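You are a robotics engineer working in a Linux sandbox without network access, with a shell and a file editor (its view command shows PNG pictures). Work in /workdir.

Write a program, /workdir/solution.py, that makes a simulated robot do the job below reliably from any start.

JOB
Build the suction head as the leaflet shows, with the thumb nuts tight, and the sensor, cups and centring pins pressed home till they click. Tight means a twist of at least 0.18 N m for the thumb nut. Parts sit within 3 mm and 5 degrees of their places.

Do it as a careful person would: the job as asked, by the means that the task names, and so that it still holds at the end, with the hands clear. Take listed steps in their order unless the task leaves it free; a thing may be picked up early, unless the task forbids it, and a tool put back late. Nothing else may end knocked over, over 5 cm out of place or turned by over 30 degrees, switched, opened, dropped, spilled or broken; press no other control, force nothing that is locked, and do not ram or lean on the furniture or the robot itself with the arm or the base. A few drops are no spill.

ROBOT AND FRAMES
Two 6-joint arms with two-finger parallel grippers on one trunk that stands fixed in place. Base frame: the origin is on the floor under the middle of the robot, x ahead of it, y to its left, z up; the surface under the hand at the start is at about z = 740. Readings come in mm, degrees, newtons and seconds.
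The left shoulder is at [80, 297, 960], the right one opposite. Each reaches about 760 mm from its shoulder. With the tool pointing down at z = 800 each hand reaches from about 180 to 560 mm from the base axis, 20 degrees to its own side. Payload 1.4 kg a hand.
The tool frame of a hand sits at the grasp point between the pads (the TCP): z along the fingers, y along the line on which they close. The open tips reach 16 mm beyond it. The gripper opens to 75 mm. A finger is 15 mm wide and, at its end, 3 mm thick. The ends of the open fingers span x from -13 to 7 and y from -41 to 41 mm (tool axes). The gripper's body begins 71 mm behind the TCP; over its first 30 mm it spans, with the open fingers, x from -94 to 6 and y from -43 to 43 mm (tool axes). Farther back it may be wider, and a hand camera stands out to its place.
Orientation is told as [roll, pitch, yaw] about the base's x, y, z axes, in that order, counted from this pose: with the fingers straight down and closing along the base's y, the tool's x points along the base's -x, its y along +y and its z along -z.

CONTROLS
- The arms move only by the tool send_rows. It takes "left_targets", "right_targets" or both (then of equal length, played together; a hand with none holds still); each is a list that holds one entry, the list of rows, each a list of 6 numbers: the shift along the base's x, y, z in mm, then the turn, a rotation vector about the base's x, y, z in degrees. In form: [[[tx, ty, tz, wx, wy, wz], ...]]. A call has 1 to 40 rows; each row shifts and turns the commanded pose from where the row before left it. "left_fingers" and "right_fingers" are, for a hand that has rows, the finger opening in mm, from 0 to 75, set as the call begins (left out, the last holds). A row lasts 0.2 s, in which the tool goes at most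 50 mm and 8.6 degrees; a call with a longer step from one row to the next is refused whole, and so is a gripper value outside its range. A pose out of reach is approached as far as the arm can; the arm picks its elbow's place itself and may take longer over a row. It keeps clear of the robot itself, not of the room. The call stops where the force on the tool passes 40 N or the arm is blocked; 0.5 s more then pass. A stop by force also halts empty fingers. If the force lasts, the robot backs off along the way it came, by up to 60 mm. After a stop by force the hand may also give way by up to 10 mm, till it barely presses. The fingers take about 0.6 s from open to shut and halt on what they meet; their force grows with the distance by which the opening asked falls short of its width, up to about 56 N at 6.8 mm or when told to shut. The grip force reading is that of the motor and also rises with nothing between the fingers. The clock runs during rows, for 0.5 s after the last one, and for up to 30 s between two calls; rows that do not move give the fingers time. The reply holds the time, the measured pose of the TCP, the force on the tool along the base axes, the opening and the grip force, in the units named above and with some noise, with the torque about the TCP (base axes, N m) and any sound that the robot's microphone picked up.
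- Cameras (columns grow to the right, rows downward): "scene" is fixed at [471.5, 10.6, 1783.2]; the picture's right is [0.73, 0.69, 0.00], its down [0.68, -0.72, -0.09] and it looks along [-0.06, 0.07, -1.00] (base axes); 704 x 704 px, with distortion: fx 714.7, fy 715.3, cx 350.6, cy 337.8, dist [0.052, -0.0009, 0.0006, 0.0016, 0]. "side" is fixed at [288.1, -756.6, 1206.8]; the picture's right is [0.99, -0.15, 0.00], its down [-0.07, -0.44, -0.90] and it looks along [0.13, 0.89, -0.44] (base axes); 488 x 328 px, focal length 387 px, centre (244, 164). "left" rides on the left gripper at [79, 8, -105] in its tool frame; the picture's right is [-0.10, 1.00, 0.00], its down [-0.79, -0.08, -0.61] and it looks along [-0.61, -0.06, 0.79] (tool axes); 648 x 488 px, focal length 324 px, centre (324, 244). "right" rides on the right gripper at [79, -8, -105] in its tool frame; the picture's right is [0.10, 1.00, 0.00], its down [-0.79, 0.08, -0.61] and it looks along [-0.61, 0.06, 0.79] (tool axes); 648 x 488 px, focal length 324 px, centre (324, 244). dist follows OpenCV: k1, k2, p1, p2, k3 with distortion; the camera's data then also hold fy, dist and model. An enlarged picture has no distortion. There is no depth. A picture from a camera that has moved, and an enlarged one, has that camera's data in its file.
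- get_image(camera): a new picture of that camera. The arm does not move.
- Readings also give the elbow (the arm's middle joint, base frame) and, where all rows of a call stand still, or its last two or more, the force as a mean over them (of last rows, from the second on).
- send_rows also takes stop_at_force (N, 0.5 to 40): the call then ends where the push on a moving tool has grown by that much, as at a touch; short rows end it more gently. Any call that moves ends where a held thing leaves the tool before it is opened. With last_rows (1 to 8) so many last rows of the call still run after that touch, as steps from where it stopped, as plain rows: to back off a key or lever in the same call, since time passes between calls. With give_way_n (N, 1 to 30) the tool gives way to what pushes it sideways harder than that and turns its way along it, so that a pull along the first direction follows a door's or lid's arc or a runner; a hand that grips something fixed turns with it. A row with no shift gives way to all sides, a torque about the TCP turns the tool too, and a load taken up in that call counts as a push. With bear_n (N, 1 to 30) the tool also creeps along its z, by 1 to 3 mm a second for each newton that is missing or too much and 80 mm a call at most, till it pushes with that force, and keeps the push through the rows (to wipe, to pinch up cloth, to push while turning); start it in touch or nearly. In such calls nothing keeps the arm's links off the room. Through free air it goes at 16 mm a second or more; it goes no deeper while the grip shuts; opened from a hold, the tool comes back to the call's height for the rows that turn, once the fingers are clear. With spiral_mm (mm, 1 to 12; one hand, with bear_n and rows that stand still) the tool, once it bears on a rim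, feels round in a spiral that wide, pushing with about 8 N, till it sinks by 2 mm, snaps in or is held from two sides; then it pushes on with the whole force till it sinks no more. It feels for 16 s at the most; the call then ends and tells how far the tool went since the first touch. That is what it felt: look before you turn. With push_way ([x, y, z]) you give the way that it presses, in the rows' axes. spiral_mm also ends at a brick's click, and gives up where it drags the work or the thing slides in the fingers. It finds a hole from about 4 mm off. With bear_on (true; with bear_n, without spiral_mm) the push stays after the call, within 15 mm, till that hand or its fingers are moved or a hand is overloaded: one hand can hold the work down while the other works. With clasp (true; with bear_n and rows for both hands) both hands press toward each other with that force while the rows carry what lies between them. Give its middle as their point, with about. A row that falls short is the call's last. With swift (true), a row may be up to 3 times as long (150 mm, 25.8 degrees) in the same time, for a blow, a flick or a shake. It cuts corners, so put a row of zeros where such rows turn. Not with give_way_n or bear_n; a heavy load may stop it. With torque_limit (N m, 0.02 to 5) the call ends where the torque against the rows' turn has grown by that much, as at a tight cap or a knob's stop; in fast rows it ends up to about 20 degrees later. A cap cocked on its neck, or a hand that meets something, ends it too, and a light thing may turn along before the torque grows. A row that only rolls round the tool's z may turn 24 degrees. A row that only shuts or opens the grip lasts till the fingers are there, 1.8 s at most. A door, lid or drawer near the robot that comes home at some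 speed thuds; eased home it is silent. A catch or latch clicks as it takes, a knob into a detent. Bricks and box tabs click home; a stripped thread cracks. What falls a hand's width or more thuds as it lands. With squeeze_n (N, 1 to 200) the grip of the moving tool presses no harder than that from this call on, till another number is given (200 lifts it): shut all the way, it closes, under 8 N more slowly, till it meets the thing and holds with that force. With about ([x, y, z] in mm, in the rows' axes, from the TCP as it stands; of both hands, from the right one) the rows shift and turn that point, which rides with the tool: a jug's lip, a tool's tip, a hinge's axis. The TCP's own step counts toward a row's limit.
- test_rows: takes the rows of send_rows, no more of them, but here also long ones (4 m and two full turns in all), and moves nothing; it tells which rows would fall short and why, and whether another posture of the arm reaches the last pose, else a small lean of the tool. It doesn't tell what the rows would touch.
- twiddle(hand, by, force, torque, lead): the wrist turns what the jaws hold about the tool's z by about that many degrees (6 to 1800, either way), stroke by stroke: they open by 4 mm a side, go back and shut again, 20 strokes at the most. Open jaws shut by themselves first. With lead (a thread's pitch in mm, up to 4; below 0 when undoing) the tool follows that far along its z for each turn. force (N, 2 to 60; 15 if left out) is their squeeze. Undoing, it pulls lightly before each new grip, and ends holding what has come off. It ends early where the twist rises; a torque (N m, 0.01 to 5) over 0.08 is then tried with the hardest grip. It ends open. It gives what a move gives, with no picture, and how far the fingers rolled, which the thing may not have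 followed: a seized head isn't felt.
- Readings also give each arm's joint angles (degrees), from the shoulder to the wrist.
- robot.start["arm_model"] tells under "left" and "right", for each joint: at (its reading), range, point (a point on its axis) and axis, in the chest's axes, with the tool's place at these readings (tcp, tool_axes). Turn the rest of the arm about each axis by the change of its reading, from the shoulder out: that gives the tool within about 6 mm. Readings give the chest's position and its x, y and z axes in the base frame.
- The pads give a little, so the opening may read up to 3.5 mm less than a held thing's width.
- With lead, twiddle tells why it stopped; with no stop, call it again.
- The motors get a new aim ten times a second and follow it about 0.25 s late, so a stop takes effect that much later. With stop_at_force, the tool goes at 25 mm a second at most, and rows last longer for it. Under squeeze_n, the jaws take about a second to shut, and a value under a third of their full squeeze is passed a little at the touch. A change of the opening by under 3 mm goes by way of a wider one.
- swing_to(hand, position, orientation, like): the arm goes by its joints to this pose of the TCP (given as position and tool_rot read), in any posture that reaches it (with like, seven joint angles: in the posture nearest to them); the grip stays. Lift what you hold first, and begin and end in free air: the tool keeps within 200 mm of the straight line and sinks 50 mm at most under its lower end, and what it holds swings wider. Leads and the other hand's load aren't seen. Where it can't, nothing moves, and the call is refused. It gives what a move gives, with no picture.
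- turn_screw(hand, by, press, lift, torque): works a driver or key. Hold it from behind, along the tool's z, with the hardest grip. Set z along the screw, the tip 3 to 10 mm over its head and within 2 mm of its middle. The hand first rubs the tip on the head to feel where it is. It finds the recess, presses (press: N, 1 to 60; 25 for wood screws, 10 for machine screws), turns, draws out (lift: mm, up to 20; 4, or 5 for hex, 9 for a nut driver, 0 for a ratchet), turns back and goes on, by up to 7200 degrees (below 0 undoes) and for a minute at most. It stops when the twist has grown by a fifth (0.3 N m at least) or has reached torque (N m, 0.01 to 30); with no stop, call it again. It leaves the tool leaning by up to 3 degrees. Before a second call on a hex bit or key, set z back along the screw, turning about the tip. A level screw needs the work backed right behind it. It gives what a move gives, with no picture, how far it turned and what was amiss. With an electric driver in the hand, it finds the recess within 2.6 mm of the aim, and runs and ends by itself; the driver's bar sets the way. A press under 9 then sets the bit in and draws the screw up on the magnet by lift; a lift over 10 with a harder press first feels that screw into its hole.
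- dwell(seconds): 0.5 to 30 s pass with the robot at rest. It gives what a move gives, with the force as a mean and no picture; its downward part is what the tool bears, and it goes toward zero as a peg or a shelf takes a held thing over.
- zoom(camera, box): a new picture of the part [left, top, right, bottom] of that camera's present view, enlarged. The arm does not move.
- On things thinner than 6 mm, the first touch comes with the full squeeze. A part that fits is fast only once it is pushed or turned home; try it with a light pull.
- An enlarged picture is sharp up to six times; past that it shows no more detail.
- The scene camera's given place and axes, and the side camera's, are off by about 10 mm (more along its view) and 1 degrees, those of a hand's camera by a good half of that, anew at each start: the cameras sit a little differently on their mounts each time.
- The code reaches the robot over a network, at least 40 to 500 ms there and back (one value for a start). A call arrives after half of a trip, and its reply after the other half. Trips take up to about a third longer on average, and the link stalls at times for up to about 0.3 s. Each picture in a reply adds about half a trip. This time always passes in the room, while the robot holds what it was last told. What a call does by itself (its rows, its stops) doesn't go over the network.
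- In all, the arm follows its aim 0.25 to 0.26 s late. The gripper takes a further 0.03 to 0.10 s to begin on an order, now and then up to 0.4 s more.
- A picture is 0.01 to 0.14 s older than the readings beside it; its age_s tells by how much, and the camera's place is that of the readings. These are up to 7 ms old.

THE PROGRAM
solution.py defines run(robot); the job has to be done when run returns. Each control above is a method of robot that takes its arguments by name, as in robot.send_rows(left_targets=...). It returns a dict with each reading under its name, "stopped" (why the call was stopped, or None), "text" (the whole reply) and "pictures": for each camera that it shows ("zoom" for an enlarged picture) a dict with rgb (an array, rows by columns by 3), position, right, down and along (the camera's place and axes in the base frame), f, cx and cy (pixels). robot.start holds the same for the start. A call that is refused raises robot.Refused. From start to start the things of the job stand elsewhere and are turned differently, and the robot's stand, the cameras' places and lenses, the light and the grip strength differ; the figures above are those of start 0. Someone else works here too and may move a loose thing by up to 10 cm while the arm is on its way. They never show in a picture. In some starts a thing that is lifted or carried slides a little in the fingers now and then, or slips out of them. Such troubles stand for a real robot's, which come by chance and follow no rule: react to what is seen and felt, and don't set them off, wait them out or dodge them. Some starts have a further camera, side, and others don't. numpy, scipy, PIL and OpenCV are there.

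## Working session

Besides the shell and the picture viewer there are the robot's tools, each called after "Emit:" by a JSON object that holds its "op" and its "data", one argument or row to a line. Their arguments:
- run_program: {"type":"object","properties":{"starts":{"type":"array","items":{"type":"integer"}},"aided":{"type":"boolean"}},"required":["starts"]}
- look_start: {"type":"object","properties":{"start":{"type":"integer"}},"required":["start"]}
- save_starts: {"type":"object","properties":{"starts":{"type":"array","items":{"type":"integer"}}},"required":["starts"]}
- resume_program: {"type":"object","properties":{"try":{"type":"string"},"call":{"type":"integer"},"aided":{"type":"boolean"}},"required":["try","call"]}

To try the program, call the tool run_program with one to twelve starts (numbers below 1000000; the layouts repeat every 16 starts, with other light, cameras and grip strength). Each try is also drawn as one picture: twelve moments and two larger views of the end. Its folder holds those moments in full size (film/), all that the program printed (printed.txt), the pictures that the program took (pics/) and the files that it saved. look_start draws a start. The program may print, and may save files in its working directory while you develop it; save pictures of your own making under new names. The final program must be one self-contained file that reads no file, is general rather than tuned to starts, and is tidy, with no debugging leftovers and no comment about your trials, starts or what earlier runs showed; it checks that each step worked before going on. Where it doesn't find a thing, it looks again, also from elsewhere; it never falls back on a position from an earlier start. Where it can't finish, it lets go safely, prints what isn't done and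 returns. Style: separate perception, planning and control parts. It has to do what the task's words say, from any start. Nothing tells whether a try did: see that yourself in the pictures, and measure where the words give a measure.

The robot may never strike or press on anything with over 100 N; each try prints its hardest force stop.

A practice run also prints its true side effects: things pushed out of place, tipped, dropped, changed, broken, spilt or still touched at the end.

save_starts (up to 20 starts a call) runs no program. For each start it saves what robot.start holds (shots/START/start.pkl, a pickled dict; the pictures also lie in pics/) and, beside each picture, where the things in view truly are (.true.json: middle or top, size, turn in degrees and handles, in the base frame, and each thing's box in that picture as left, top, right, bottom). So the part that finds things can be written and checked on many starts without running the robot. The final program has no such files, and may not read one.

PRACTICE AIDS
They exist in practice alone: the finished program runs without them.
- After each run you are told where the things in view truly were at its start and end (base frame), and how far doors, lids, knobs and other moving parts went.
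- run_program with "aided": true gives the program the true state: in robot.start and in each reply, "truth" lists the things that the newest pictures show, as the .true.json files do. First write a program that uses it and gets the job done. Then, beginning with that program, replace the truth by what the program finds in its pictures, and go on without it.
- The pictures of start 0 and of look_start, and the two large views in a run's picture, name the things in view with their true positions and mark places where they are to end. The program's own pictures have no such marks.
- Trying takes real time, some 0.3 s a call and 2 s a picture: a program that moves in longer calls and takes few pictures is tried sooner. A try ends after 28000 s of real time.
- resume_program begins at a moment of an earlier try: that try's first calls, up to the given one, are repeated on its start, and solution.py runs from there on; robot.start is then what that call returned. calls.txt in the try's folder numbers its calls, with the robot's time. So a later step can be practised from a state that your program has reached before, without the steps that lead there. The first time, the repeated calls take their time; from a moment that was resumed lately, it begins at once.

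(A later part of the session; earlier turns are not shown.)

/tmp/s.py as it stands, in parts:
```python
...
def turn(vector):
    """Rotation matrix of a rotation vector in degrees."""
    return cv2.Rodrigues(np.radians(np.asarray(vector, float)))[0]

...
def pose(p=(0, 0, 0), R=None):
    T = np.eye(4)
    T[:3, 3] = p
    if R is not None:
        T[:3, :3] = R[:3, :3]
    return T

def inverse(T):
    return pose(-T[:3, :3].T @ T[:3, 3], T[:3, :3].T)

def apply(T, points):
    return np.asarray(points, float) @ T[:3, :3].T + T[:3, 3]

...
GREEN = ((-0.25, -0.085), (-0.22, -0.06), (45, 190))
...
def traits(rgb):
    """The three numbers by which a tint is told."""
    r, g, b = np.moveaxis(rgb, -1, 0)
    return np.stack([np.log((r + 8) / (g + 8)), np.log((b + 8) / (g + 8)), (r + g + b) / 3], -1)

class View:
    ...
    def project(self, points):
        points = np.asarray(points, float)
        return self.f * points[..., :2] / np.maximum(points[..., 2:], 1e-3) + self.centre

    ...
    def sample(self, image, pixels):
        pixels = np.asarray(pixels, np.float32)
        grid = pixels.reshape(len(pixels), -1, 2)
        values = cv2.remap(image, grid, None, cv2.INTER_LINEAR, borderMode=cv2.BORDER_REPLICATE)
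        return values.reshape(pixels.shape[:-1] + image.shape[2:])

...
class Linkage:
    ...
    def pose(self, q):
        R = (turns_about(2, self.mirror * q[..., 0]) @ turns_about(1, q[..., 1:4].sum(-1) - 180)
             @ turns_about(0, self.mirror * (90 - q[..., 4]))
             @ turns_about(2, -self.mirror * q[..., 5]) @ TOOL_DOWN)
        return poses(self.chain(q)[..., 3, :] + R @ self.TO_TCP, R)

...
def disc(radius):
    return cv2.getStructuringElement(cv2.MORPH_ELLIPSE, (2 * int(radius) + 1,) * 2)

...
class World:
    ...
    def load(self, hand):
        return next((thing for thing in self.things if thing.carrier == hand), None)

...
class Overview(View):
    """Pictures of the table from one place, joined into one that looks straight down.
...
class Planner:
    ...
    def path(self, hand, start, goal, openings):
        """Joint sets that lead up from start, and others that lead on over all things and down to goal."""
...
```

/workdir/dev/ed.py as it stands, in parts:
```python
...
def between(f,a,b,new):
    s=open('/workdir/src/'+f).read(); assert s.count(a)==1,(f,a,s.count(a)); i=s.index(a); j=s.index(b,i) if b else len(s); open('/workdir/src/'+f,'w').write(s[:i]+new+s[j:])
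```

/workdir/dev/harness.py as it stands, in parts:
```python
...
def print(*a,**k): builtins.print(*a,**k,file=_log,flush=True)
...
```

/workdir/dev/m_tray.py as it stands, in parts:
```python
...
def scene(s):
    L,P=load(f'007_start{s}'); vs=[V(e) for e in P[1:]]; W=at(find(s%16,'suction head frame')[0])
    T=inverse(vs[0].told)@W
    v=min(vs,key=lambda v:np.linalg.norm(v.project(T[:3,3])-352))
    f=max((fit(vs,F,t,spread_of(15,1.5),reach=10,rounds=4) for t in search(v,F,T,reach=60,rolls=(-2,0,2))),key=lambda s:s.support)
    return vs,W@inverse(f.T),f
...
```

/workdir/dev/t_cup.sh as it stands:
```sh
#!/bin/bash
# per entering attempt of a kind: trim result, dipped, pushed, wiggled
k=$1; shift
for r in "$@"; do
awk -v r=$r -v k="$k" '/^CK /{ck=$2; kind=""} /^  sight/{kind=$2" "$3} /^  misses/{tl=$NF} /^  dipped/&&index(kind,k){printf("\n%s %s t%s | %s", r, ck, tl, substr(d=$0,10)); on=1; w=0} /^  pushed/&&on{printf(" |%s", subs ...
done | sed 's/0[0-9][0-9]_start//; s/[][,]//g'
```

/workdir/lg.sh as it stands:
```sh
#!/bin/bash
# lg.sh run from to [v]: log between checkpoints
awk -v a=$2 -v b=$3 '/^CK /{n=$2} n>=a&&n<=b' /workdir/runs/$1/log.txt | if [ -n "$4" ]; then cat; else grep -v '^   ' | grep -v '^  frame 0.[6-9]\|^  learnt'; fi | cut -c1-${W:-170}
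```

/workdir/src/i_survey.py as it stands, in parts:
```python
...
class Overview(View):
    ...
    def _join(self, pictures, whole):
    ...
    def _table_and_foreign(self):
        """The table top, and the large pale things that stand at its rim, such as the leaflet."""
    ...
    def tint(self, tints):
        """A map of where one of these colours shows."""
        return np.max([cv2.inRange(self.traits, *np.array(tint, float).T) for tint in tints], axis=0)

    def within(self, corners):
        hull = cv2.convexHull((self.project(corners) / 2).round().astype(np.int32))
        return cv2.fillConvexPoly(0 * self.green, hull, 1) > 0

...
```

```bash
cd /workdir && grep -B4 'TROUBLE.*Lost' runs/02[01]_*/log.txt | cut -c1-190 | sed 's/runs.0//; s/.log.txt//; s/start//' | grep -v '^--' | grep -v 'trim\|learnt\|pic' ; grep -n 'not on its seat' runs/02[01]_*/log.txt | cut -c1-100
```

```text
20_82-  take right 0.3 [-1.6 -1.   0.8 -0.4  0.1  0. ] slant 0 open 27.0
20_82-   go [ 23. -17.  38. -24.   6.  18.] [ 13.  81.  44. -32.  28.  13.] [-1.9  0.  -0.3]
20_82-  grip 12.2 [-1.8 -0.1 -0.2  0.  -0.   0. ] [-0.5  0.3  0.   0.   0.1  0. ]
20_82-  #258 swing_to t=514.7 stopped (right hand): the held thing left the tool; the commanded pose is now the measured one
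20_82:TROUBLE 258 Lost('the part has left the fingers')
21_108-   go [ -3.  32. -53.  36.  15.  -0.] [-21. -45. -82.  29.  27.   9.] [ 0.8  0.4 -0.4]
21_108-CK 387
21_108- LEG seat 0.0 781.0
21_108-  #388 send_rows t=783.2 stopped in row 7 (left hand): the held thing left the tool; the commanded pose is now the measured one
21_108:TROUBLE 389 Lost('the part has left the fingers')
21_111-   go [29. 29. 11. 22. -9. 17.] [ 36.  81.  37. -31.  32.  54.] [-2.8 -1.  -0.4]
21_111-  grip 23.4 [-1.5 -0.6 -1.5  0.   0.1  0.2] [ 0.   0.2  0.1 -0.2  0.1  0.3]
21_111-  #501 swing_to t=1214.0 stopped (left hand): the held thing left the tool; the commanded pose is now the measured one
21_111:TROUBLE 501 Lost('the part has left the fingers')
21_96-   go [  3.  46. -35.  12.   5. -23.] [ -8. -66. -48.  36.  10. -38.] [ 0.  -0.  -2.4]
21_96-CK 33
21_96- LEG seat 0.8 95.8
21_96-  #34 send_rows t=98.1 stopped in row 8 (right hand): the held thing left the tool; the commanded pose is now the measured one
21_96:TROUBLE 35 Lost('the part has left the fingers')
runs/020_start88/log.txt:1738:TROUBLE 1241 Astray('the suction cup is not on its seat')
runs/021_start100/log.txt:648:TROUBLE 469 Astray('the thumb nut is not on its seat')
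runs/021_start110/log.txt:550:TROUBLE 368 Astray('the thumb nut is not on its seat')
```

```bash
cd /workdir && sed -n 1690,1738p runs/020_start88/log.txt | grep -v '^   \|^  pic\|^  frame\|sight cup rail' | cut -c1-160; dev/t_cup.sh suction $(ls runs | grep '^021') | awk '{n++} /\|w/{w++} END{print n, w}'; grep -h '^SEAT suction' runs/021_*/log.txt | awk '{print $5}' | sort | uniq -c;  ./lg.sh 021_start104 290 510 | grep -v '^  pic\|^  frame\|^  learnt\|sight' | cut -c1-150 | head -70
```

```text
  pushed [[2.03, -3.85, 0.21]]
  wiggled [[2.47, -6.17, -0.85]]
  sight suction cup 0.63 202 [-0.8  0.   1.7  0.6 -0.  -0.7] along 3.1 sd [0.4 0.1 0.6 1.5 0.4 3.1]
  misses [[2.36, -5.71, 6.99]] tilt 1.0
  sight suction cup 0.6 206 [-0.  -0.   0.  -0.8  0.   1.9] along 0.1 sd [0.2 0.1 0.3 0.9 0.3 1.8]
  misses [[-1.01, -4.52, 13.61]] tilt 0.3
  #1219 send_rows t=2522.3 right hand out of reach, approached as far as the arm can: row 4 (row 4: joint 6 at its end (1 is at the shoulder); short by 5.0 mm a
  dipped 5.41 [[-1.42, -13.79, -3.71]]
  pushed [[-0.41, -11.54, -9.78]]
  pressed 6 [[-0.1, -13.8, -3.5]] [-3.1, -1.9, 8.5] 
  pressed 11 [[0.1, -14.9, -4.5]] [-2.8, -1.8, 14.0] 
  pressed 17 [[-0.3, -15.4, -5.8]] [-0.4, -3.4, 18.4] 
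  pressed 24 [[-1.8, -17.2, -9.2]] [-1.6, -2.6, 24.7] 
  pulled 7.96  [-4.0, -4.4, 1.8]
  resync [-108.   31.  -12.   65.   -9. -268.]
  sight suction cup 0.25 131 [ 0.  0. -0.  0.  0.  0.] along 2.7 sd [0.5 0.5 1.5 1.5 1.5 0.5]
  inspect False [[0.0, 0.0, 0.0]] tilt 0.0
  sight suction cup 0.19 298 [ 0.  0. -0.  0.  0.  0.] along 1.4 sd [0.5 0.5 1.5 1.5 1.5 0.5]
  inspect False [[0.0, 0.0, 0.0]] tilt 0.0
  sight suction cup 0.44 287 [ 0.  0. -0.  0.  0.  0.] along 0.2 sd [0.5 0.5 1.5 1.5 1.5 0.5]
  inspect False [[0.0, 0.0, 0.0]] tilt 0.0
TROUBLE 1241 Astray('the suction cup is not on its seat')
113 65
     54 True
CK 340
 LEG seat 1.2 761.6
  misses [[-0.53, 2.74, 40.54], [0.37, 2.46, 49.75]] tilt 2.6
  misses [[-3.3, 2.17, 36.84], [-2.6, 2.09, 39.95]] tilt 0.9
  dipped 0.95 [[-1.02, 1.33, -2.0], [-0.07, 1.23, 1.02]]
  pushed [[0.76, 1.39, -1.99], [0.59, 1.4, -0.49]]
  wiggled [[-0.19, -0.11, -4.2], [0.6, -0.17, -4.05]]
  misses [[1.37, -1.35, 28.45], [-0.01, -1.29, 24.21]] tilt 1.6
  misses [[-0.78, 3.44, 35.59], [0.97, 3.27, 38.63]] tilt 1.0
  dipped 1.84 [[-1.21, 0.77, 2.77], [-1.25, 0.77, 3.23]]
  pushed [[-1.61, 0.63, -3.51], [-1.93, 0.65, -2.65]]
  wiggled [[-2.86, -0.57, -3.12], [-1.9, -0.65, -3.93]]
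  misses [[-1.41, -1.09, 28.28], [-2.2, -1.06, 24.64]] tilt 1.1
  misses [[-1.63, 3.29, 37.86], [-0.88, 3.21, 40.7]] tilt 1.0
  dipped 0.63 [[-0.42, 1.35, 2.65], [-0.6, 1.36, 4.27]]
  pushed [[-1.38, 0.78, -2.07], [-0.83, 0.74, -1.17]]
  wiggled [[-2.6, -0.44, -2.0], [-0.87, -0.58, -2.84]]
  misses [[-1.22, -1.57, 30.58], [-2.76, -1.52, 25.65]] tilt 1.4
  misses [[-0.75, 2.69, 41.42], [2.23, 2.41, 44.21]] tilt 0.9
  dipped 0.58 [[0.04, -0.56, -0.23], [-0.26, -0.55, 1.7]]
  pushed [[-0.19, -1.17, 0.08], [0.15, -1.2, -0.13]]
  wiggled [[-2.57, -1.0, -0.96], [-1.06, -1.14, -2.32]]
  misses [[-0.8, -0.43, 35.35], [-3.27, -0.5, 25.5]] tilt 3.6
  resync [ -7. -59. 131. -49.  20.  -7.]
  misses [[-4.15, 3.54, 31.15], [0.37, 1.54, 56.2]] tilt 7.5
  dipped 2.21 [[-0.29, 3.92, -5.59], [0.81, 3.54, 5.17]]
  pushed [[0.15, 2.56, -5.38], [0.56, 2.51, -2.41]]
  wiggled [[-1.43, 0.65, -7.92], [0.28, 0.5, -6.48]]
  misses [[0.85, -1.27, 26.68], [-0.07, -1.4, 17.62]] tilt 2.7
  slid [[0.1, -1.3, 25.9], [0.1, -1.3, 23.8]] 
  wiggled [[1.1, -2.7, 25.9], [1.8, -2.7, 21.9]]
  slid [[0.0, -3.1, 25.0], [0.4, -3.2, 22.6]] 
  wiggled [[-3.5, -3.6, 24.9], [-1.7, -3.8, 21.0]]
  misses [[-3.46, -5.07, 26.93], [-2.16, -5.26, 21.54]] tilt 2.4
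  trouble at the seat Trouble('the cup rail sits askew')
TROUBLE 419 Trouble('the cup rail sits askew')
CK 419
 LEG seat 1.7 937.7
  misses [[-7.31, 5.05, 33.27], [0.23, 3.0, 56.18]] tilt 9.5
CK 421
 LEG seat 1.0 940.0
  misses [[-3.86, 5.68, 35.86], [-1.68, 4.27, 57.93]] tilt 7.4
  misses [[-2.08, 2.33, 36.31], [1.11, 1.93, 43.23]] tilt 2.1
  dipped 1.9 [[1.41, 1.25, -5.69], [2.11, 0.97, 3.82]]
  pushed [[0.73, 1.5, -4.73], [1.08, 1.47, -2.65]]
  wiggled [[1.11, -1.07, -4.66], [2.57, -1.19, -4.8]]
  misses [[3.29, -2.4, 30.8], [0.74, -2.41, 22.01]] tilt 2.7
  misses [[1.15, 5.25, 33.07], [3.07, 3.75, 56.16]] tilt 7.5
  dipped 3.27 [[-1.97, 3.79, -3.29], [-1.43, 3.57, 5.09]]
  pushed [[1.1, 0.75, -2.66], [1.4, 0.73, -1.99]]
  wiggled [[0.5, 0.02, -4.12], [2.28, -0.13, -4.63]]
  misses [[1.56, -1.33, 31.59], [1.97, -1.58, 22.15]] tilt 3.2
  misses [[0.56, 2.95, 31.09], [3.14, 1.39, 54.15]] tilt 7.7
  dipped 0.78 [[-2.94, 3.18, -7.66], [-1.05, 2.62, 5.06]]
  pushed [[0.6, 0.95, -4.19], [0.47, 0.96, -3.26]]
  wiggled [[0.74, 0.4, -4.94], [1.64, 0.33, -5.02]]
  misses [[1.77, -0.55, 29.32], [1.01, -0.61, 22.75]] tilt 2.1
  misses [[0.28, 2.06, 33.32], [3.98, 1.05, 49.78]] tilt 5.1
  dipped 0.94 [[0.17, -2.36, -0.7], [0.03, -2.39, 3.14]]
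  pushed [[0.72, -2.61, 0.33], [2.08, -2.73, -1.27]]
  wiggled [[-0.76, -4.3, -0.0], [2.62, -4.62, -3.24]]
  misses [[0.21, -4.59, 32.35], [2.05, -4.83, 26.43]] tilt 1.8
  misses [[-1.45, 0.58, 39.22], [3.92, 0.05, 42.15]] tilt 0.8
  dipped 0.84 [[2.96, 1.29, 0.37], [1.75, 1.37, 2.47]]
  pushed [[2.24, -3.6, 0.72], [2.71, -3.66, -2.24]]
  wiggled [[1.81, -3.66, 0.48], [3.96, -3.89, -3.58]]
  misses [[4.48, -5.4, 31.72], [0.3, -5.17, 27.02]] tilt 1.6
  misses [[0.67, 1.16, 33.71], [2.78, 0.41, 48.77]] tilt 4.5
  dipped 2.55 [[1.05, 1.31, -1.23], [-0.08, 1.34, 3.64]]
  pushed [[2.0, -1.56, -0.23], [3.1, -1.66, -1.47]]
```

```bash
cd /workdir && ls shots | tr '\n' ' '; cat dev/t_tray.py | head -40; cat dev/t_sv2.py; sed -n 20,125p src/c_shapes.py
```

```text
0 1 10 11 12 13 14 15 2 3 4 5 6 7 8 9 from t_sv2 import *
o=Finder._judge
def r(s,kind,T,tint,bonus=0):
    b=o(s,kind,T,tint,bonus)
    if kind.deck and b[0]>0.4 or kind is SENSOR and b[0]>0.7: print('  ',kind.name,round(b[0],2),round(b[1],2),b[2][:3,3],round(heading(b[2][:3,0])))
    return b
if len(sys.argv)==2: Finder._judge=r
for a in sys.argv[1:]:
    W=World(None); S=Survey(W); v=Overview(tiles(a)); S.find_frame(v); s=int(a.split('start')[1])
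    tr=truth(s); F=[x for x in tr if x['name']=='suction head frame'][0]; A=inverse(S.camera)@W.calibration.frame()@inverse(pose(F['centre'][:2]+[740],turn(F['yaw']*Z)))
    c=np.array([x for x in tr if x['name']=='tray sensor'][0]['centre'][:2]+[752.])
    pts=c+[(-95+dx,35+dy,0) for dx in(-120,-80,-30,30,70) for dy in (-50,0,50)]
    t=v.sample(v.traits,v.project(apply(A,pts))/2); print(a,'tray traits',np.percentile(t,[15,85],axis=0).round(2).T.tolist())
    if len(sys.argv)==2: S.find_loose_things(v)
"""survey on stored overviews: python3 t_sv2.py run[:call] ..."""
from off import *
import time,gzip,os
np.set_printoptions(precision=1,suppress=True,linewidth=200)
G=src(); G['print']=lambda *a,**k:None; globals().update({k:v for k,v in G.items() if k[0]!='_' and k not in('load','print')})
KINDS={k.name:k for k in (FRAME,SENSOR_TRAY,PIN_TRAY,SENSOR,BLOCK,SLEEVE,RAIL,NUT,CUP,PIN)}
NAME={'tray sensor':'sensor','suction head frame':'frame'}
def truth(s):
    j=json.load(open(glob.glob(f'/workdir/shots/{s%16}/pics/*scene.true.json')[0])); return j if isinstance(j,list) else j['things']
def tiles(run,n=None):
    L,P=load(run); Zs=[e for e in P if e['name']=='zoom' and e['cam']=='scene']
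    if run[:3]!='007':
        n=n or min(int(f[-14:-10]) for f in glob.glob(f'/workdir/runs/{run}/o*survey.jpg')); Zs=[e for e in Zs if n-9<e['n']<=n]
    return [dict(e['pic'],rgb=rgb(e)) for e in Zs]
def survey(arg):
    run,*n=arg.split(':'); n=int(n[0]) if n else None; W=World(None); S=Survey(W); v=Overview(tiles(run,n))
    if n:
        ck=max(f for f in glob.glob(f'/workdir/runs/{run}/ck*.pkl') if int(f[-8:-4])<n); d=pickle.load(gzip.open(ck)); c=W.calibration
        c.x,c.P,c.frame_at_first,S.camera=d['x'],d['P'],d['first'],d['camera']; W.things+=[Thing(KINDS[k],l,o,ca) for k,l,o,ca in d['things'][1:] if ca=='frame']
    S.find_frame(v); S.find_loose_things(v); return W,S,v,n,int(run.split('start')[1])
CROPS=[]
def test(arg):
    t=time.time(); W,S,v,n,s=survey(arg); t=time.time()-t; out=[0]; miss=[]; A=np.eye(4)
    if not n:
        tr=truth(s); F=[x for x in tr if x['name']=='suction head frame'][0]; A=pose(F['centre'][:2]+[740],turn(F['yaw']*Z))@inverse(W.calibration.frame())
        for x in tr:
            nm=NAME.get(x['name'],x['name']); c=[np.linalg.norm(apply(A@W.pose(th),th.kind.shape.middle)[:2]-x['centre'][:2]) for th in W.things if th.kind.name==nm]
            if c: out.append(min(c)); miss+=[x['centre']]*int(out[-1]>7)
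    lo=[t for t in W.things if hasattr(t,'score')]
    print(arg,'%.0fs'%t,'n',len(W.things),'err',np.sort(out)[-2:],'low',sorted((float(round(th.score,2)),th.kind.name[-6:]) for th in lo)[:2],'odd',[(th.kind.name[-4:],round(angle(th.local[:3,2],Z))) for th in lo if angle(th.local[:3,2],Z)>30])
    im=v.rgb[:,:,::-1].copy(); B=inverse(S.camera)
    for th in lo:
        for u in visible_edges(v,th.kind.shape,B@W.pose(th),(),4)[1].round().astype(int): im[u[1],u[0]]=(0,255,255)
    for p in [apply(W.pose(th),th.kind.shape.middle) for th in lo if th.score<1.05 and not th.kind.deck]+[apply(inverse(A),c) for c in miss]:
        u,w=v.project(apply(B,p)).astype(int); c=cv2.resize(np.pad(im,((50,50),(50,50),(0,0)))[w:w+100,u:u+100],None,fx=2,fy=2,interpolation=cv2.INTER_CUBIC); cv2.putText(c,arg[9:],(3,14),0,.5,(255,255,255)); CROPS.append(c)
    if not n: pickle.dump(dict(things=[(t.kind.name,t.local,t.doubt,t.carrier) for t in W.things],first=W.calibration.frame_at_first,ground=W.ground,top=W.table_top),open(f'/tmp/lay{s%16}.pkl','wb'))
if __name__=='__main__':
    for a in sys.argv[1:]: test(a)
    if CROPS: montage(CROPS,'/tmp/m.png',8)
    return Lathe([(radius, low), (radius, high, chamfer)], (*place, 0), rings=[(bore, high)])


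def hole(place, radius, z):
    return Lathe([(radius, z - 0.01, 0), (radius, z)], (*place, 0))


def hexagon(place, radius, low, high):
    return Solid([(place[0] + radius * math.sin(a), place[1] + radius * math.cos(a), z)
                  for a in np.arange(6) * math.pi / 3 for z in (low, high)])


class Kind:
    """A sort of thing.

    period is the least turn about z after which it looks the same, 0 if it is round. A reversible
    one also looks the same upside down. tilts are the turns from upright in which it may rest;
    a round one may also lie in any other way. deck is the corner of a flat top on which other things may lie. tints are the
    colours that it shows: ranges of log(red / green), log(blue / green) and brightness, in even
    light. cap is the colour of its top end, if only that end has it, and bore the radius of a
    deep hole through it. Its weight is in N.
    """

    def __init__(self, name, count, *pieces, tints, period=0, reversible=False, tilts=(), deck=None, cap=None,
                 bore=0.0, weight=0.0):
        self.name, self.count, self.shape, self.tints = name, count, Shape(*pieces), tints
        self.period, self.reversible, self.deck = period, reversible, deck
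        self.cap, self.bore, self.weight = cap, bore, weight
        self.tilts = [turn(tilt) for tilt in (0 * Z, *tilts)]
        self.height = self.shape.corners[:, 2].max()

    def turns(self, step):
        """The rotations after which it looks the same; for a round one, so many degrees apart."""
        spins = [pose(R=turn(yaw * Z)) for yaw in np.arange(0, 360, self.period or step)]
        flips = [np.eye(4), pose(self.height * Z, turn(180 * X))][:1 + self.reversible]
        return np.array([flip @ spin for flip in flips for spin in spins])


GREEN = ((-0.25, -0.085), (-0.22, -0.06), (45, 190))
PALE = ((-0.08, 0.12), (-0.2, 0.08), (105, 400))
DARK = ((-0.16, 0.1), (-0.2, 0.1), (0, 115))
RED = ((0.45, 2), (-0.5, 0.2), (30, 300))
ORANGE = ((0.3, 1.2), (-2.5, -0.5), (40, 300))
BRASS = ((-0.03, 0.3), (-0.9, -0.2), (25, 300))
OLIVE = ((-0.2, 0), (-0.9, -0.32), (25, 200))
GLARE = ((-0.1, 0.2), (-0.5, 0.05), (190, 400))
BLUE = ((-1.2, -0.2), (0.32, 1), (35, 250))
NAVY = ((-0.6, -0.05), (0.07, 0.5), (0, 130))

FRAME = Kind("frame", 1,
             *[box((-119.9, 119.9), (40 * s, 69.8 * s), (6.4, PLATE_TOP)) for s in SIDES],
             *[box(xs, (-40, 40), (6.4, PLATE_TOP)) for xs in ((-119.9, -85), (-66, 60), (85, 119.9))],
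             *[Lathe([(3.95, PLATE_TOP), (3.95, 75.2), (3.95, 87.9, 0), (3.0, 89.8)], (*place, 0))
               for place in STUDS],
             *[tube(place, 9.9, 5.2, PLATE_TOP, 33.8, 0.3) for place in BUSHINGS],
             tube(COLLAR, 10.85, 6.3, PLATE_TOP, SOCKET_TOP, 0.3),
             *[post((BLOCK_PLACE[0] + 19 * s, 0), 2.85, PLATE_TOP, DOWEL_TOP, 1.0) for s in SIDES],
             tints=[PALE], period=360, deck=(120, 70, PLATE_TOP))
SENSOR_TRAY = Kind("sensor tray", 1, box((-145, 145), (-65, 65), (0, TRAY_TOP)),
                   *[post((x, 30 * s), 2.8, TRAY_TOP, 21) for x in (-110, -55, 0) for s in SIDES],
                   tube(SENSOR_HOLDER, 10.7, 6.4, TRAY_TOP, 31.7),
                   tints=[DARK], period=360, deck=(145, 65, TRAY_TOP))
PIN_TRAY = Kind("pin tray", 1, box((-145, 145), (-65, 65), (0, TRAY_TOP)),
                *[post((x, 30 * s), 4.0, TRAY_TOP, 26.4) for x in (55, 110) for s in SIDES],
                *[tube(place, 9.6, 5.4, TRAY_TOP, 31.5) for place in PIN_HOLDERS],
                tints=[DARK], period=360, deck=(145, 65, TRAY_TOP))
SENSOR = Kind("sensor", 1, Lathe([(5.95, 0, 0.7), (5.95, 68), (5.95, 82, 0.7)]),
              tints=[DARK, ORANGE], cap=ORANGE, weight=0.5)
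BLOCK = Kind("vacuum block", 1, box((-27.9, 27.9), (-17.9, 17.9), (0.2, 29.8)),
             *[hole((19 * s, 0), 3.45, 29.8) for s in SIDES],
             *[tube((0, 9 * s), 5.05, 1.8, 37.8, 41) for s in SIDES],
             *[Lathe([(5.5, 30), (5.5, 37)], (0, 9 * s, 0), drawn=False) for s in SIDES],
             tints=[NAVY], period=180, weight=1.5,
             tilts=[s * tilt for s in SIDES for tilt in (18 * X, 18 * Y, 90 * X, 90 * Y, 160 * Y)])
SLEEVE = Kind("spacer sleeve", 4,
              Lathe([(8.96, 0, 0.4), (8.96, 44.7, 0.4)], rings=[(4.6, 0), (4.6, 44.7)]),
              tints=[DARK], reversible=True, bore=4.6, weight=0.3)
RAIL = Kind("cup rail", 2, box((-115, 115), (-13.8, 13.8), (0, BAR_TOP)),
            *[hole((100 * s, 0), 4.85, BAR_TOP) for s in SIDES],
            *[hexagon((x, 0), 7.5, BAR_TOP, BARB_FOOT) for x in BARBS],
            *[post((x, 0), 2.65, BARB_FOOT, BARB_TOP, 0.7) for x in BARBS],
            tints=[RED], period=180, tilts=[90 * X, -90 * X], weight=2.8)
NUT = Kind("thumb nut", 4, Lathe([(8.87, 0), (8.87, 4.7), (12.68, 4.7, 0.2), (12.68, 16.8, 0.2)],
                                 rings=[(4.3, 0), (4.3, 16.8)]),
           tints=[BRASS, OLIVE, GLARE], tilts=[180 * X], weight=0.5)
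CUP = Kind("suction cup", 6,
           Lathe([(7.0, 0), (7.0, 9.4, 0), (11.46, 13.55), (11.56, 15.15), (7.3, 17.3, 0), (11.5, 21.1),
                  (11.56, 22.15), (7.3, 24.3, 0), (12.5, 28.05), (11.84, 28.7)], rings=[(2.6, 0)]),
           tints=[BLUE], tilts=[180 * X])
PIN = Kind("centring pin", 2,
           Lathe([(4.97, 0, 1.1), (4.97, 20.3), (7.54, 20.3), (7.54, 96.2, 0), (2, 112.7)]),
           tints=[PALE], weight=0.4)
HOLDERS = {SENSOR: (SENSOR_TRAY, [SENSOR_HOLDER]), PIN: (PIN_TRAY, PIN_HOLDERS)}

# The robot's own body from above: ((middle, half length) in x and in y, top).
PLATFORM = [(((20, 145), (0, 435)), 865), *[(((60, 55), (300 * s, 55)), 1020) for s in SIDES],
            (((-60, 40), (0, 40)), 1500)]

# The gripper, in the tool frame.
FINGERTIP, WIDE_OPEN = 16.0, 75.0


def finger_shape(side):
    """One finger, with its pad on the plane y = 0. It is a plate that widens toward the palm."""
    stations = ((FINGERTIP, -6.1, 0, 2.85), (-10.7, -28.8, 0.7, 7.6), (-46.5, -63.5, 3.9, 22.5))
    tip, knee, root = np.array([[(x, side * y, z) for x in (6.3, back) for y in (inner, outer)]
```

Emit:
{"op": "save_starts", "data": {
  "starts": [200,201,202,203,204,205,206,207,208,209,210,211,212,213,214,215,216,217,218,219]
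}}

```text
shots/200: start.pkl, pics/000_scene.true.json, pics/000_right.true.json, pics/000_left.true.json, pics/000_side.true.json
shots/201: start.pkl, pics/000_scene.true.json, pics/000_right.true.json, pics/000_left.true.json, pics/000_side.true.json
shots/202: start.pkl, pics/000_scene.true.json, pics/000_right.true.json, pics/000_left.true.json, pics/000_side.true.json
shots/203: start.pkl, pics/000_scene.true.json, pics/000_right.true.json, pics/000_left.true.json, pics/000_side.true.json
shots/204: start.pkl, pics/000_scene.true.json, pics/000_right.true.json, pics/000_left.true.json, pics/000_side.true.json
shots/205: start.pkl, pics/000_scene.true.json, pics/000_right.true.json, pics/000_left.true.json, pics/000_side.true.json
shots/206: start.pkl, pics/000_scene.true.json, pics/000_right.true.json, pics/000_left.true.json, pics/000_side.true.json
shots/207: start.pkl, pics/000_scene.true.json, pics/000_right.true.json, pics/000_left.true.json, pics/000_side.true.json
shots/208: start.pkl, pics/000_scene.true.json, pics/000_right.true.json, pics/000_left.true.json, pics/000_side.true.json
shots/209: start.pkl, pics/000_scene.true.json, pics/000_right.true.json, pics/000_left.true.json, pics/000_side.true.json
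shots/210: start.pkl, pics/000_scene.true.json, pics/000_right.true.json, pics/000_left.true.json, pics/000_side.true.json
shots/211: start.pkl, pics/000_scene.true.json, pics/000_right.true.json, pics/000_left.true.json, pics/000_side.true.json
shots/212: start.pkl, pics/000_scene.true.json, pics/000_right.true.json, pics/000_left.true.json, pics/000_side.true.json
shots/213: start.pkl, pics/000_scene.true.json, pics/000_right.true.json, pics/000_left.true.json, pics/000_side.true.json
shots/214: start.pkl, pics/000_scene.true.json, pics/000_right.true.json, pics/000_left.true.json, pics/000_side.true.json
shots/215: start.pkl, pics/000_scene.true.json, pics/000_right.true.json, pics/000_left.true.json, pics/000_side.true.json
shots/216: start.pkl, pics/000_scene.true.json, pics/000_right.true.json, pics/000_left.true.json, pics/000_side.true.json
shots/217: start.pkl, pics/000_scene.true.json, pics/000_right.true.json, pics/000_left.true.json, pics/000_side.true.json
shots/218: start.pkl, pics/000_scene.true.json, pics/000_right.true.json, pics/000_left.true.json, pics/000_side.true.json
shots/219: start.pkl, pics/000_scene.true.json, pics/000_right.true.json, pics/000_left.true.json, pics/000_side.true.json
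```

```bash
cd /workdir; sed -n 1,42p src/d_fit.py; python3 -c "
import json,glob
j=json.load(open(glob.glob('/workdir/shots/3/pics/*scene.true.json')[0])); j=j if isinstance(j,list) else j['things']
print([x for x in j if 'tray' in x['name']], set(x['name'] for x in j))"
```

```text
# ======================================================================================
# Perception: pictures, and fitting shapes to their edges
# ======================================================================================

def traits(rgb):
    """The three numbers by which a tint is told."""
    r, g, b = np.moveaxis(rgb, -1, 0)
    return np.stack([np.log((r + 8) / (g + 8)), np.log((b + 8) / (g + 8)), (r + g + b) / 3], -1)


class View:
    """One picture with its lens. Things in it are told in the camera's own frame."""

    def __init__(self, picture):
        self.rgb = np.ascontiguousarray(picture["rgb"])
        self.f = float(picture["f"])
        self.centre = np.array([picture["cx"], picture["cy"]], float) - 0.5
        self.size = np.array(self.rgb.shape[1::-1])
        axes = np.c_[picture["right"], picture["down"], picture["along"]]
        self.told = pose(picture["position"], Rotation.from_matrix(axes).as_matrix())
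        self.tone = cv2.GaussianBlur(self.rgb.astype(np.float32), (0, 0), 0.8)
        self._slopes = {}

    def lens(self):
        return np.array([[self.f, 0, self.centre[0]], [0, self.f, self.centre[1]], [0, 0, 1]])

    def project(self, points):
        points = np.asarray(points, float)
        return self.f * points[..., :2] / np.maximum(points[..., 2:], 1e-3) + self.centre

    def ray(self, pixel):
        return np.r_[(np.asarray(pixel, float) - self.centre) / self.f, 1]

    def holds(self, pixels, border=3):
        return ((pixels >= border) & (pixels <= self.size - 1 - border)).all(-1)

    def sample(self, image, pixels):
        pixels = np.asarray(pixels, np.float32)
        grid = pixels.reshape(len(pixels), -1, 2)
        values = cv2.remap(image, grid, None, cv2.INTER_LINEAR, borderMode=cv2.BORDER_REPLICATE)
        return values.reshape(pixels.shape[:-1] + image.shape[2:])

[{'name': 'tray sensor', 'centre': [545.0, -360.0, 793.0], 'size': [12.0, 12.0, 82.0], 'yaw': 90.0, 'tilt': 0, 'foot_top_z': [752.0, 834.0], 'box': [555, 401, 576, 419]}] {'cup rail', 'thumb nut', 'tray sensor', 'suction head frame', 'spacer sleeve', 'suction cup', 'vacuum block'}
```

```bash
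cd /workdir/dev && cat > t_col.py <<'EOF'
from t_sv2 import *
import sys
rows={}
for s in sorted(int(x) for x in os.listdir('/workdir/shots')):
    if not os.path.exists(f'lay/lay{s%16}.pkl'): continue
    st=pickle.load(open(f'/workdir/shots/{s}/start.pkl','rb')); P=st['pictures']['scene']; v=Overview([P]); lay=pickle.load(open(f'lay/lay{s%16}.pkl','rb'))
    tr=json.load(open(glob.glob(f'/workdir/shots/{s}/pics/*scene.true.json')[0])); tr=tr if isinstance(tr,list) else tr['things']
    F=[x for x in tr if x['name']=='suction head frame']
    if not F: continue
    F=F[0]; A=inverse(v.told)@pose(F['centre'][:2]+[740],turn(F['yaw']*Z))@inverse(lay['first']); out=[]
    for k,l,_,_ in lay['things']:
        if 'tray' in k:
            pts=apply(l,[(x,y,12) for x in (-80,-27,27,80) for y in (-8,0,8)])
            t=v.sample(v.traits,v.project(apply(A,pts))/2); out.append(np.median(t,0).round(2).tolist())
    t=v.sample(v.traits,v.project(apply(A@lay['first'],[(x,y,16) for x in (-60,-30,0,30,60) for y in (-50,0,50)]))/2)
    f=v.traits[v.foreign>0]
    print(s,[[round(float(x),2) for x in o] for o in out],'frame',[round(float(x),2) for x in np.median(t,0)],'foreign',len(f),np.percentile(f[:,2],[25,50,75]) if len(f) else '',[round(float(x),2) for x in np.median(f,0)[:2]] if len(f) else '')
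EOF
python3 t_col.py
```

```text
0 [[-0.02, -0.0, 93.22], [-0.0, -0.03, 80.19]] frame [-0.03, -0.02, 235.02] foreign 49243 [172.7 220.1 226.2] [0.0, -0.07]
1 [[-0.02, 0.0, 91.19], [-0.02, -0.01, 91.35]] frame [-0.02, -0.03, 195.67] foreign 20545 [143.6 206.6 214.8] [0.01, -0.08]
2 [[-0.02, -0.02, 100.46], [-0.02, -0.02, 92.64]] frame [-0.0, -0.04, 255.81] foreign 38292 [165.9 210.6 218.5] [0.01, -0.08]
3 [[-0.01, 0.0, 99.38], [-0.01, 0.01, 90.87]] frame [0.01, -0.05, 106.57] foreign 52626 [165.5 240.6 263.8] [0.01, -0.07]
4 [[-0.01, 0.0, 90.34], [-0.01, -0.01, 74.43]] frame [0.0, -0.02, 240.57] foreign 54185 [142.3 207.7 223.6] [0.02, -0.08]
5 [[-0.0, 0.01, 69.37], [-0.01, 0.01, 79.86]] frame [0.05, -0.06, 165.21] foreign 30595 [168.1 250.6 266.1] [0.04, -0.07]
6 [[-0.02, 0.0, 96.32], [-0.01, -0.01, 77.96]] frame [0.01, -0.03, 207.35] foreign 32511 [165.7 241.6 250.8] [0.0, -0.05]
7 [[-0.02, -0.0, 87.0], [-0.01, -0.0, 83.71]] frame [0.02, -0.05, 209.17] foreign 10364 [141.4 204.4 217.4] [0.03, -0.09]
8 [[-0.02, -0.0, 103.59], [-0.01, -0.01, 74.54]] frame [-0.0, -0.02, 243.74] foreign 25622 [158.8 227.8 237.3] [0.02, -0.07]
9 [[-0.01, 0.01, 93.22], [-0.01, -0.0, 89.44]] frame [0.01, -0.06, 265.07] foreign 39112 [162.  216.8 223.3] [0.02, -0.08]
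11 [[-0.03, -0.01, 100.69], [-0.02, -0.01, 92.71]] frame [-0.02, -0.03, 251.73] foreign 9979 [137.1 201.6 218.5] [0.01, -0.09]
12 [[-0.01, 0.01, 90.01], [0.01, -0.01, 83.71]] frame [0.02, -0.03, 96.42] foreign 55868 [183.6 230.5 263. ] [0.02, -0.06]
13 [[-0.02, 0.01, 90.97], [-0.01, 0.0, 85.7]] frame [0.0, -0.03, 205.23] foreign 3531 [201.8 225.4 233.5] [0.02, -0.08]
14 [[-0.02, -0.01, 74.0], [-0.01, -0.01, 83.88]] frame [0.01, -0.05, 100.51] foreign 73452 [122.4 198.4 215.3] [0.0, -0.08]
15 [[-0.0, 0.02, 82.72], [0.01, -0.02, 94.5]] frame [0.03, -0.03, 176.5] foreign 58181 [121.4 217.4 256.1] [0.03, -0.07]
200 [[-0.0, 0.01, 86.77], [-0.01, 0.01, 74.68]] frame [0.03, -0.03, 178.31] foreign 31658 [152.4 227.8 245.3] [0.04, -0.06]
201 [[-0.0, 0.02, 81.18], [-0.0, 0.01, 78.78]] frame [0.03, -0.03, 181.99] foreign 41597 [165.6 246.8 258.2] [0.02, -0.06]
203 [[-0.01, -0.01, 83.24], [-0.0, 0.0, 80.26]] frame [0.02, -0.02, 184.52] foreign 17348 [141.9 209.8 227.4] [0.03, -0.05]
204 [[-0.01, -0.0, 92.65], [0.01, -0.03, 83.75]] frame [-0.0, -0.03, 217.54] foreign 63355 [174.1 218.9 231.5] [-0.01, -0.05]
205 [[-0.01, 0.01, 93.92], [0.01, -0.01, 73.67]] frame [0.01, -0.03, 206.23] foreign 12482 [150.8 220.1 233.2] [0.02, -0.08]
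206 [[-0.01, -0.01, 82.82], [-0.01, -0.0, 81.5]] frame [-0.02, -0.02, 259.66] foreign 31240 [154.4 223.3 231.2] [0.01, -0.08]
207 [[-0.01, 0.02, 79.08], [0.01, -0.01, 79.27]] frame [0.03, -0.02, 183.17] foreign 43437 [158.6 231.2 253.1] [0.03, -0.06]
208 [[-0.01, 0.01, 83.61], [-0.01, 0.02, 78.47]] frame [0.03, -0.05, 138.27] foreign 63512 [184.8 248.8 262.4] [0.03, -0.07]
209 [[-0.02, -0.0, 89.55], [-0.02, -0.01, 89.58]] frame [-0.0, -0.07, 245.62] foreign 37779 [173.1 222.3 230.2] [0.01, -0.08]
210 [[-0.02, -0.0, 92.06], [-0.03, -0.01, 88.44]] frame [0.0, -0.07, 293.25] foreign 30943 [159.4 217.9 228.3] [0.02, -0.1]
211 [[-0.0, -0.05, 230.4], [-0.03, -0.01, 92.42]] frame [-0.0, -0.04, 196.66] foreign 28673 [148.3 222.1 233.8] [0.02, -0.08]
212 [[-0.01, 0.0, 92.45], [-0.01, -0.01, 140.52]] frame [-0.02, -0.02, 339.85] foreign 102459 [134.4 246.  283.2] [0.01, -0.07]
213 [[0.01, -0.03, 56.95], [-0.0, 0.01, 86.37]] frame [0.02, -0.03, 209.04] foreign 96976 [139.2 217.8 254. ] [0.01, -0.05]
214 [[-0.03, 0.01, 100.6], [-0.02, 0.0, 78.72]] frame [-0.01, -0.06, 116.73] foreign 24018 [205.9 246.2 260.1] [-0.01, -0.05]
215 [[-0.01, 0.0, 91.86], [-0.0, -0.03, 80.75]] frame [0.01, -0.03, 235.14] foreign 21990 [207.6 251.3 283.9] [0.01, -0.05]
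216 [[-0.01, 0.01, 92.11], [-0.01, 0.01, 80.0]] frame [0.02, -0.03, 200.37] foreign 32593 [138.5 221.3 243.2] [0.03, -0.07]
217 [[-0.01, 0.01, 86.0], [-0.0, 0.01, 92.31]] frame [0.01, -0.04, 227.59] foreign 40679 [168.5 228.6 240. ] [0.02, -0.07]
219 [[-0.0, 0.02, 88.35], [0.01, 0.0, 80.27]] frame [0.03, -0.03, 202.74] foreign 17934 [201.3 261.5 290.8] [0.03, -0.06]
```

```bash
cd /workdir/dev && python3 - <<'EOF'
from ed import *
between('i_survey.py','''        self.green = self.tint([GREEN])
''','''    def _join(''','''        self.green = self.tint([GREEN])
        self.table, self.foreign = self._table_top(), 0 * self.green
        self.set_apart(PAPER)

''')
between('i_survey.py','''    def _table_and_foreign(self):''','''    def tint(self, tints):''','''    def _table_top(self):
        _, labels, stats, _ = cv2.connectedComponentsWithStats(cv2.erode(self.green, disc(4)))
        sizes = stats[1:, cv2.CC_STAT_AREA]
        green = np.uint8(np.isin(labels, 1 + np.flatnonzero(sizes > 0.2 * sizes.max())))
        table = cv2.fillConvexPoly(0 * green, cv2.convexHull(cv2.findNonZero(green)), 1)
        table &= self.traits[..., 2] > 0.5
        return cv2.morphologyEx(table, cv2.MORPH_CLOSE, disc(12))

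    def set_apart(self, tint, known=()):
        """Marks large things of a colour at the table's rim, such as the leaflet, unless they are known."""
        rim = self.table > cv2.erode(self.table, disc(4), borderValue=0)
        area = self.tint([tint]) * self.table
        for corners in known:
            area[cv2.dilate(np.uint8(self.within(corners)), disc(3)) > 0] = 0
        area = cv2.morphologyEx(area, cv2.MORPH_CLOSE, disc(3))
        for outline in cv2.findContours(area, cv2.RETR_EXTERNAL, cv2.CHAIN_APPROX_NONE)[0]:
            if rim[outline[:, 0, 1], outline[:, 0, 0]].sum() > 60:
                cv2.fillConvexPoly(self.foreign, cv2.convexHull(outline), 1)
        self.free = self.table > cv2.dilate(self.foreign, disc(2))

''')
EOF
cat ed.py; grep -n 'view.table\|\.table\b' ../src/*.py
```

```text
def sub(f,a,b):
    s=open('/workdir/src/'+f).read(); assert s.count(a)==1,(f,a,s.count(a)); open('/workdir/src/'+f,'w').write(s.replace(a,b))
def between(f,a,b,new):
    s=open('/workdir/src/'+f).read(); assert s.count(a)==1,(f,a,s.count(a)); i=s.index(a); j=s.index(b,i) if b else len(s); open('/workdir/src/'+f,'w').write(s[:i]+new+s[j:])
../src/i_survey.py:26:        self.table, self.foreign = self._table_top(), 0 * self.green
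../src/i_survey.py:51:        rim = self.table > cv2.erode(self.table, disc(4), borderValue=0)
../src/i_survey.py:52:        area = self.tint([tint]) * self.table
../src/i_survey.py:59:        self.free = self.table > cv2.dilate(self.foreign, disc(2))
../src/i_survey.py:107:        self.area = view.table & (view.green == 0)
../src/i_survey.py:208:        tint = view.tint([PALE] + [RED, BLUE, NAVY] * (len(assembly.pieces) > 1)) * (view.table & (view.green == 0))
../src/i_survey.py:239:        world.table_top = (view.sample(np.uint8(view.table), cells / 2) > 0) & view.holds(cells)
```

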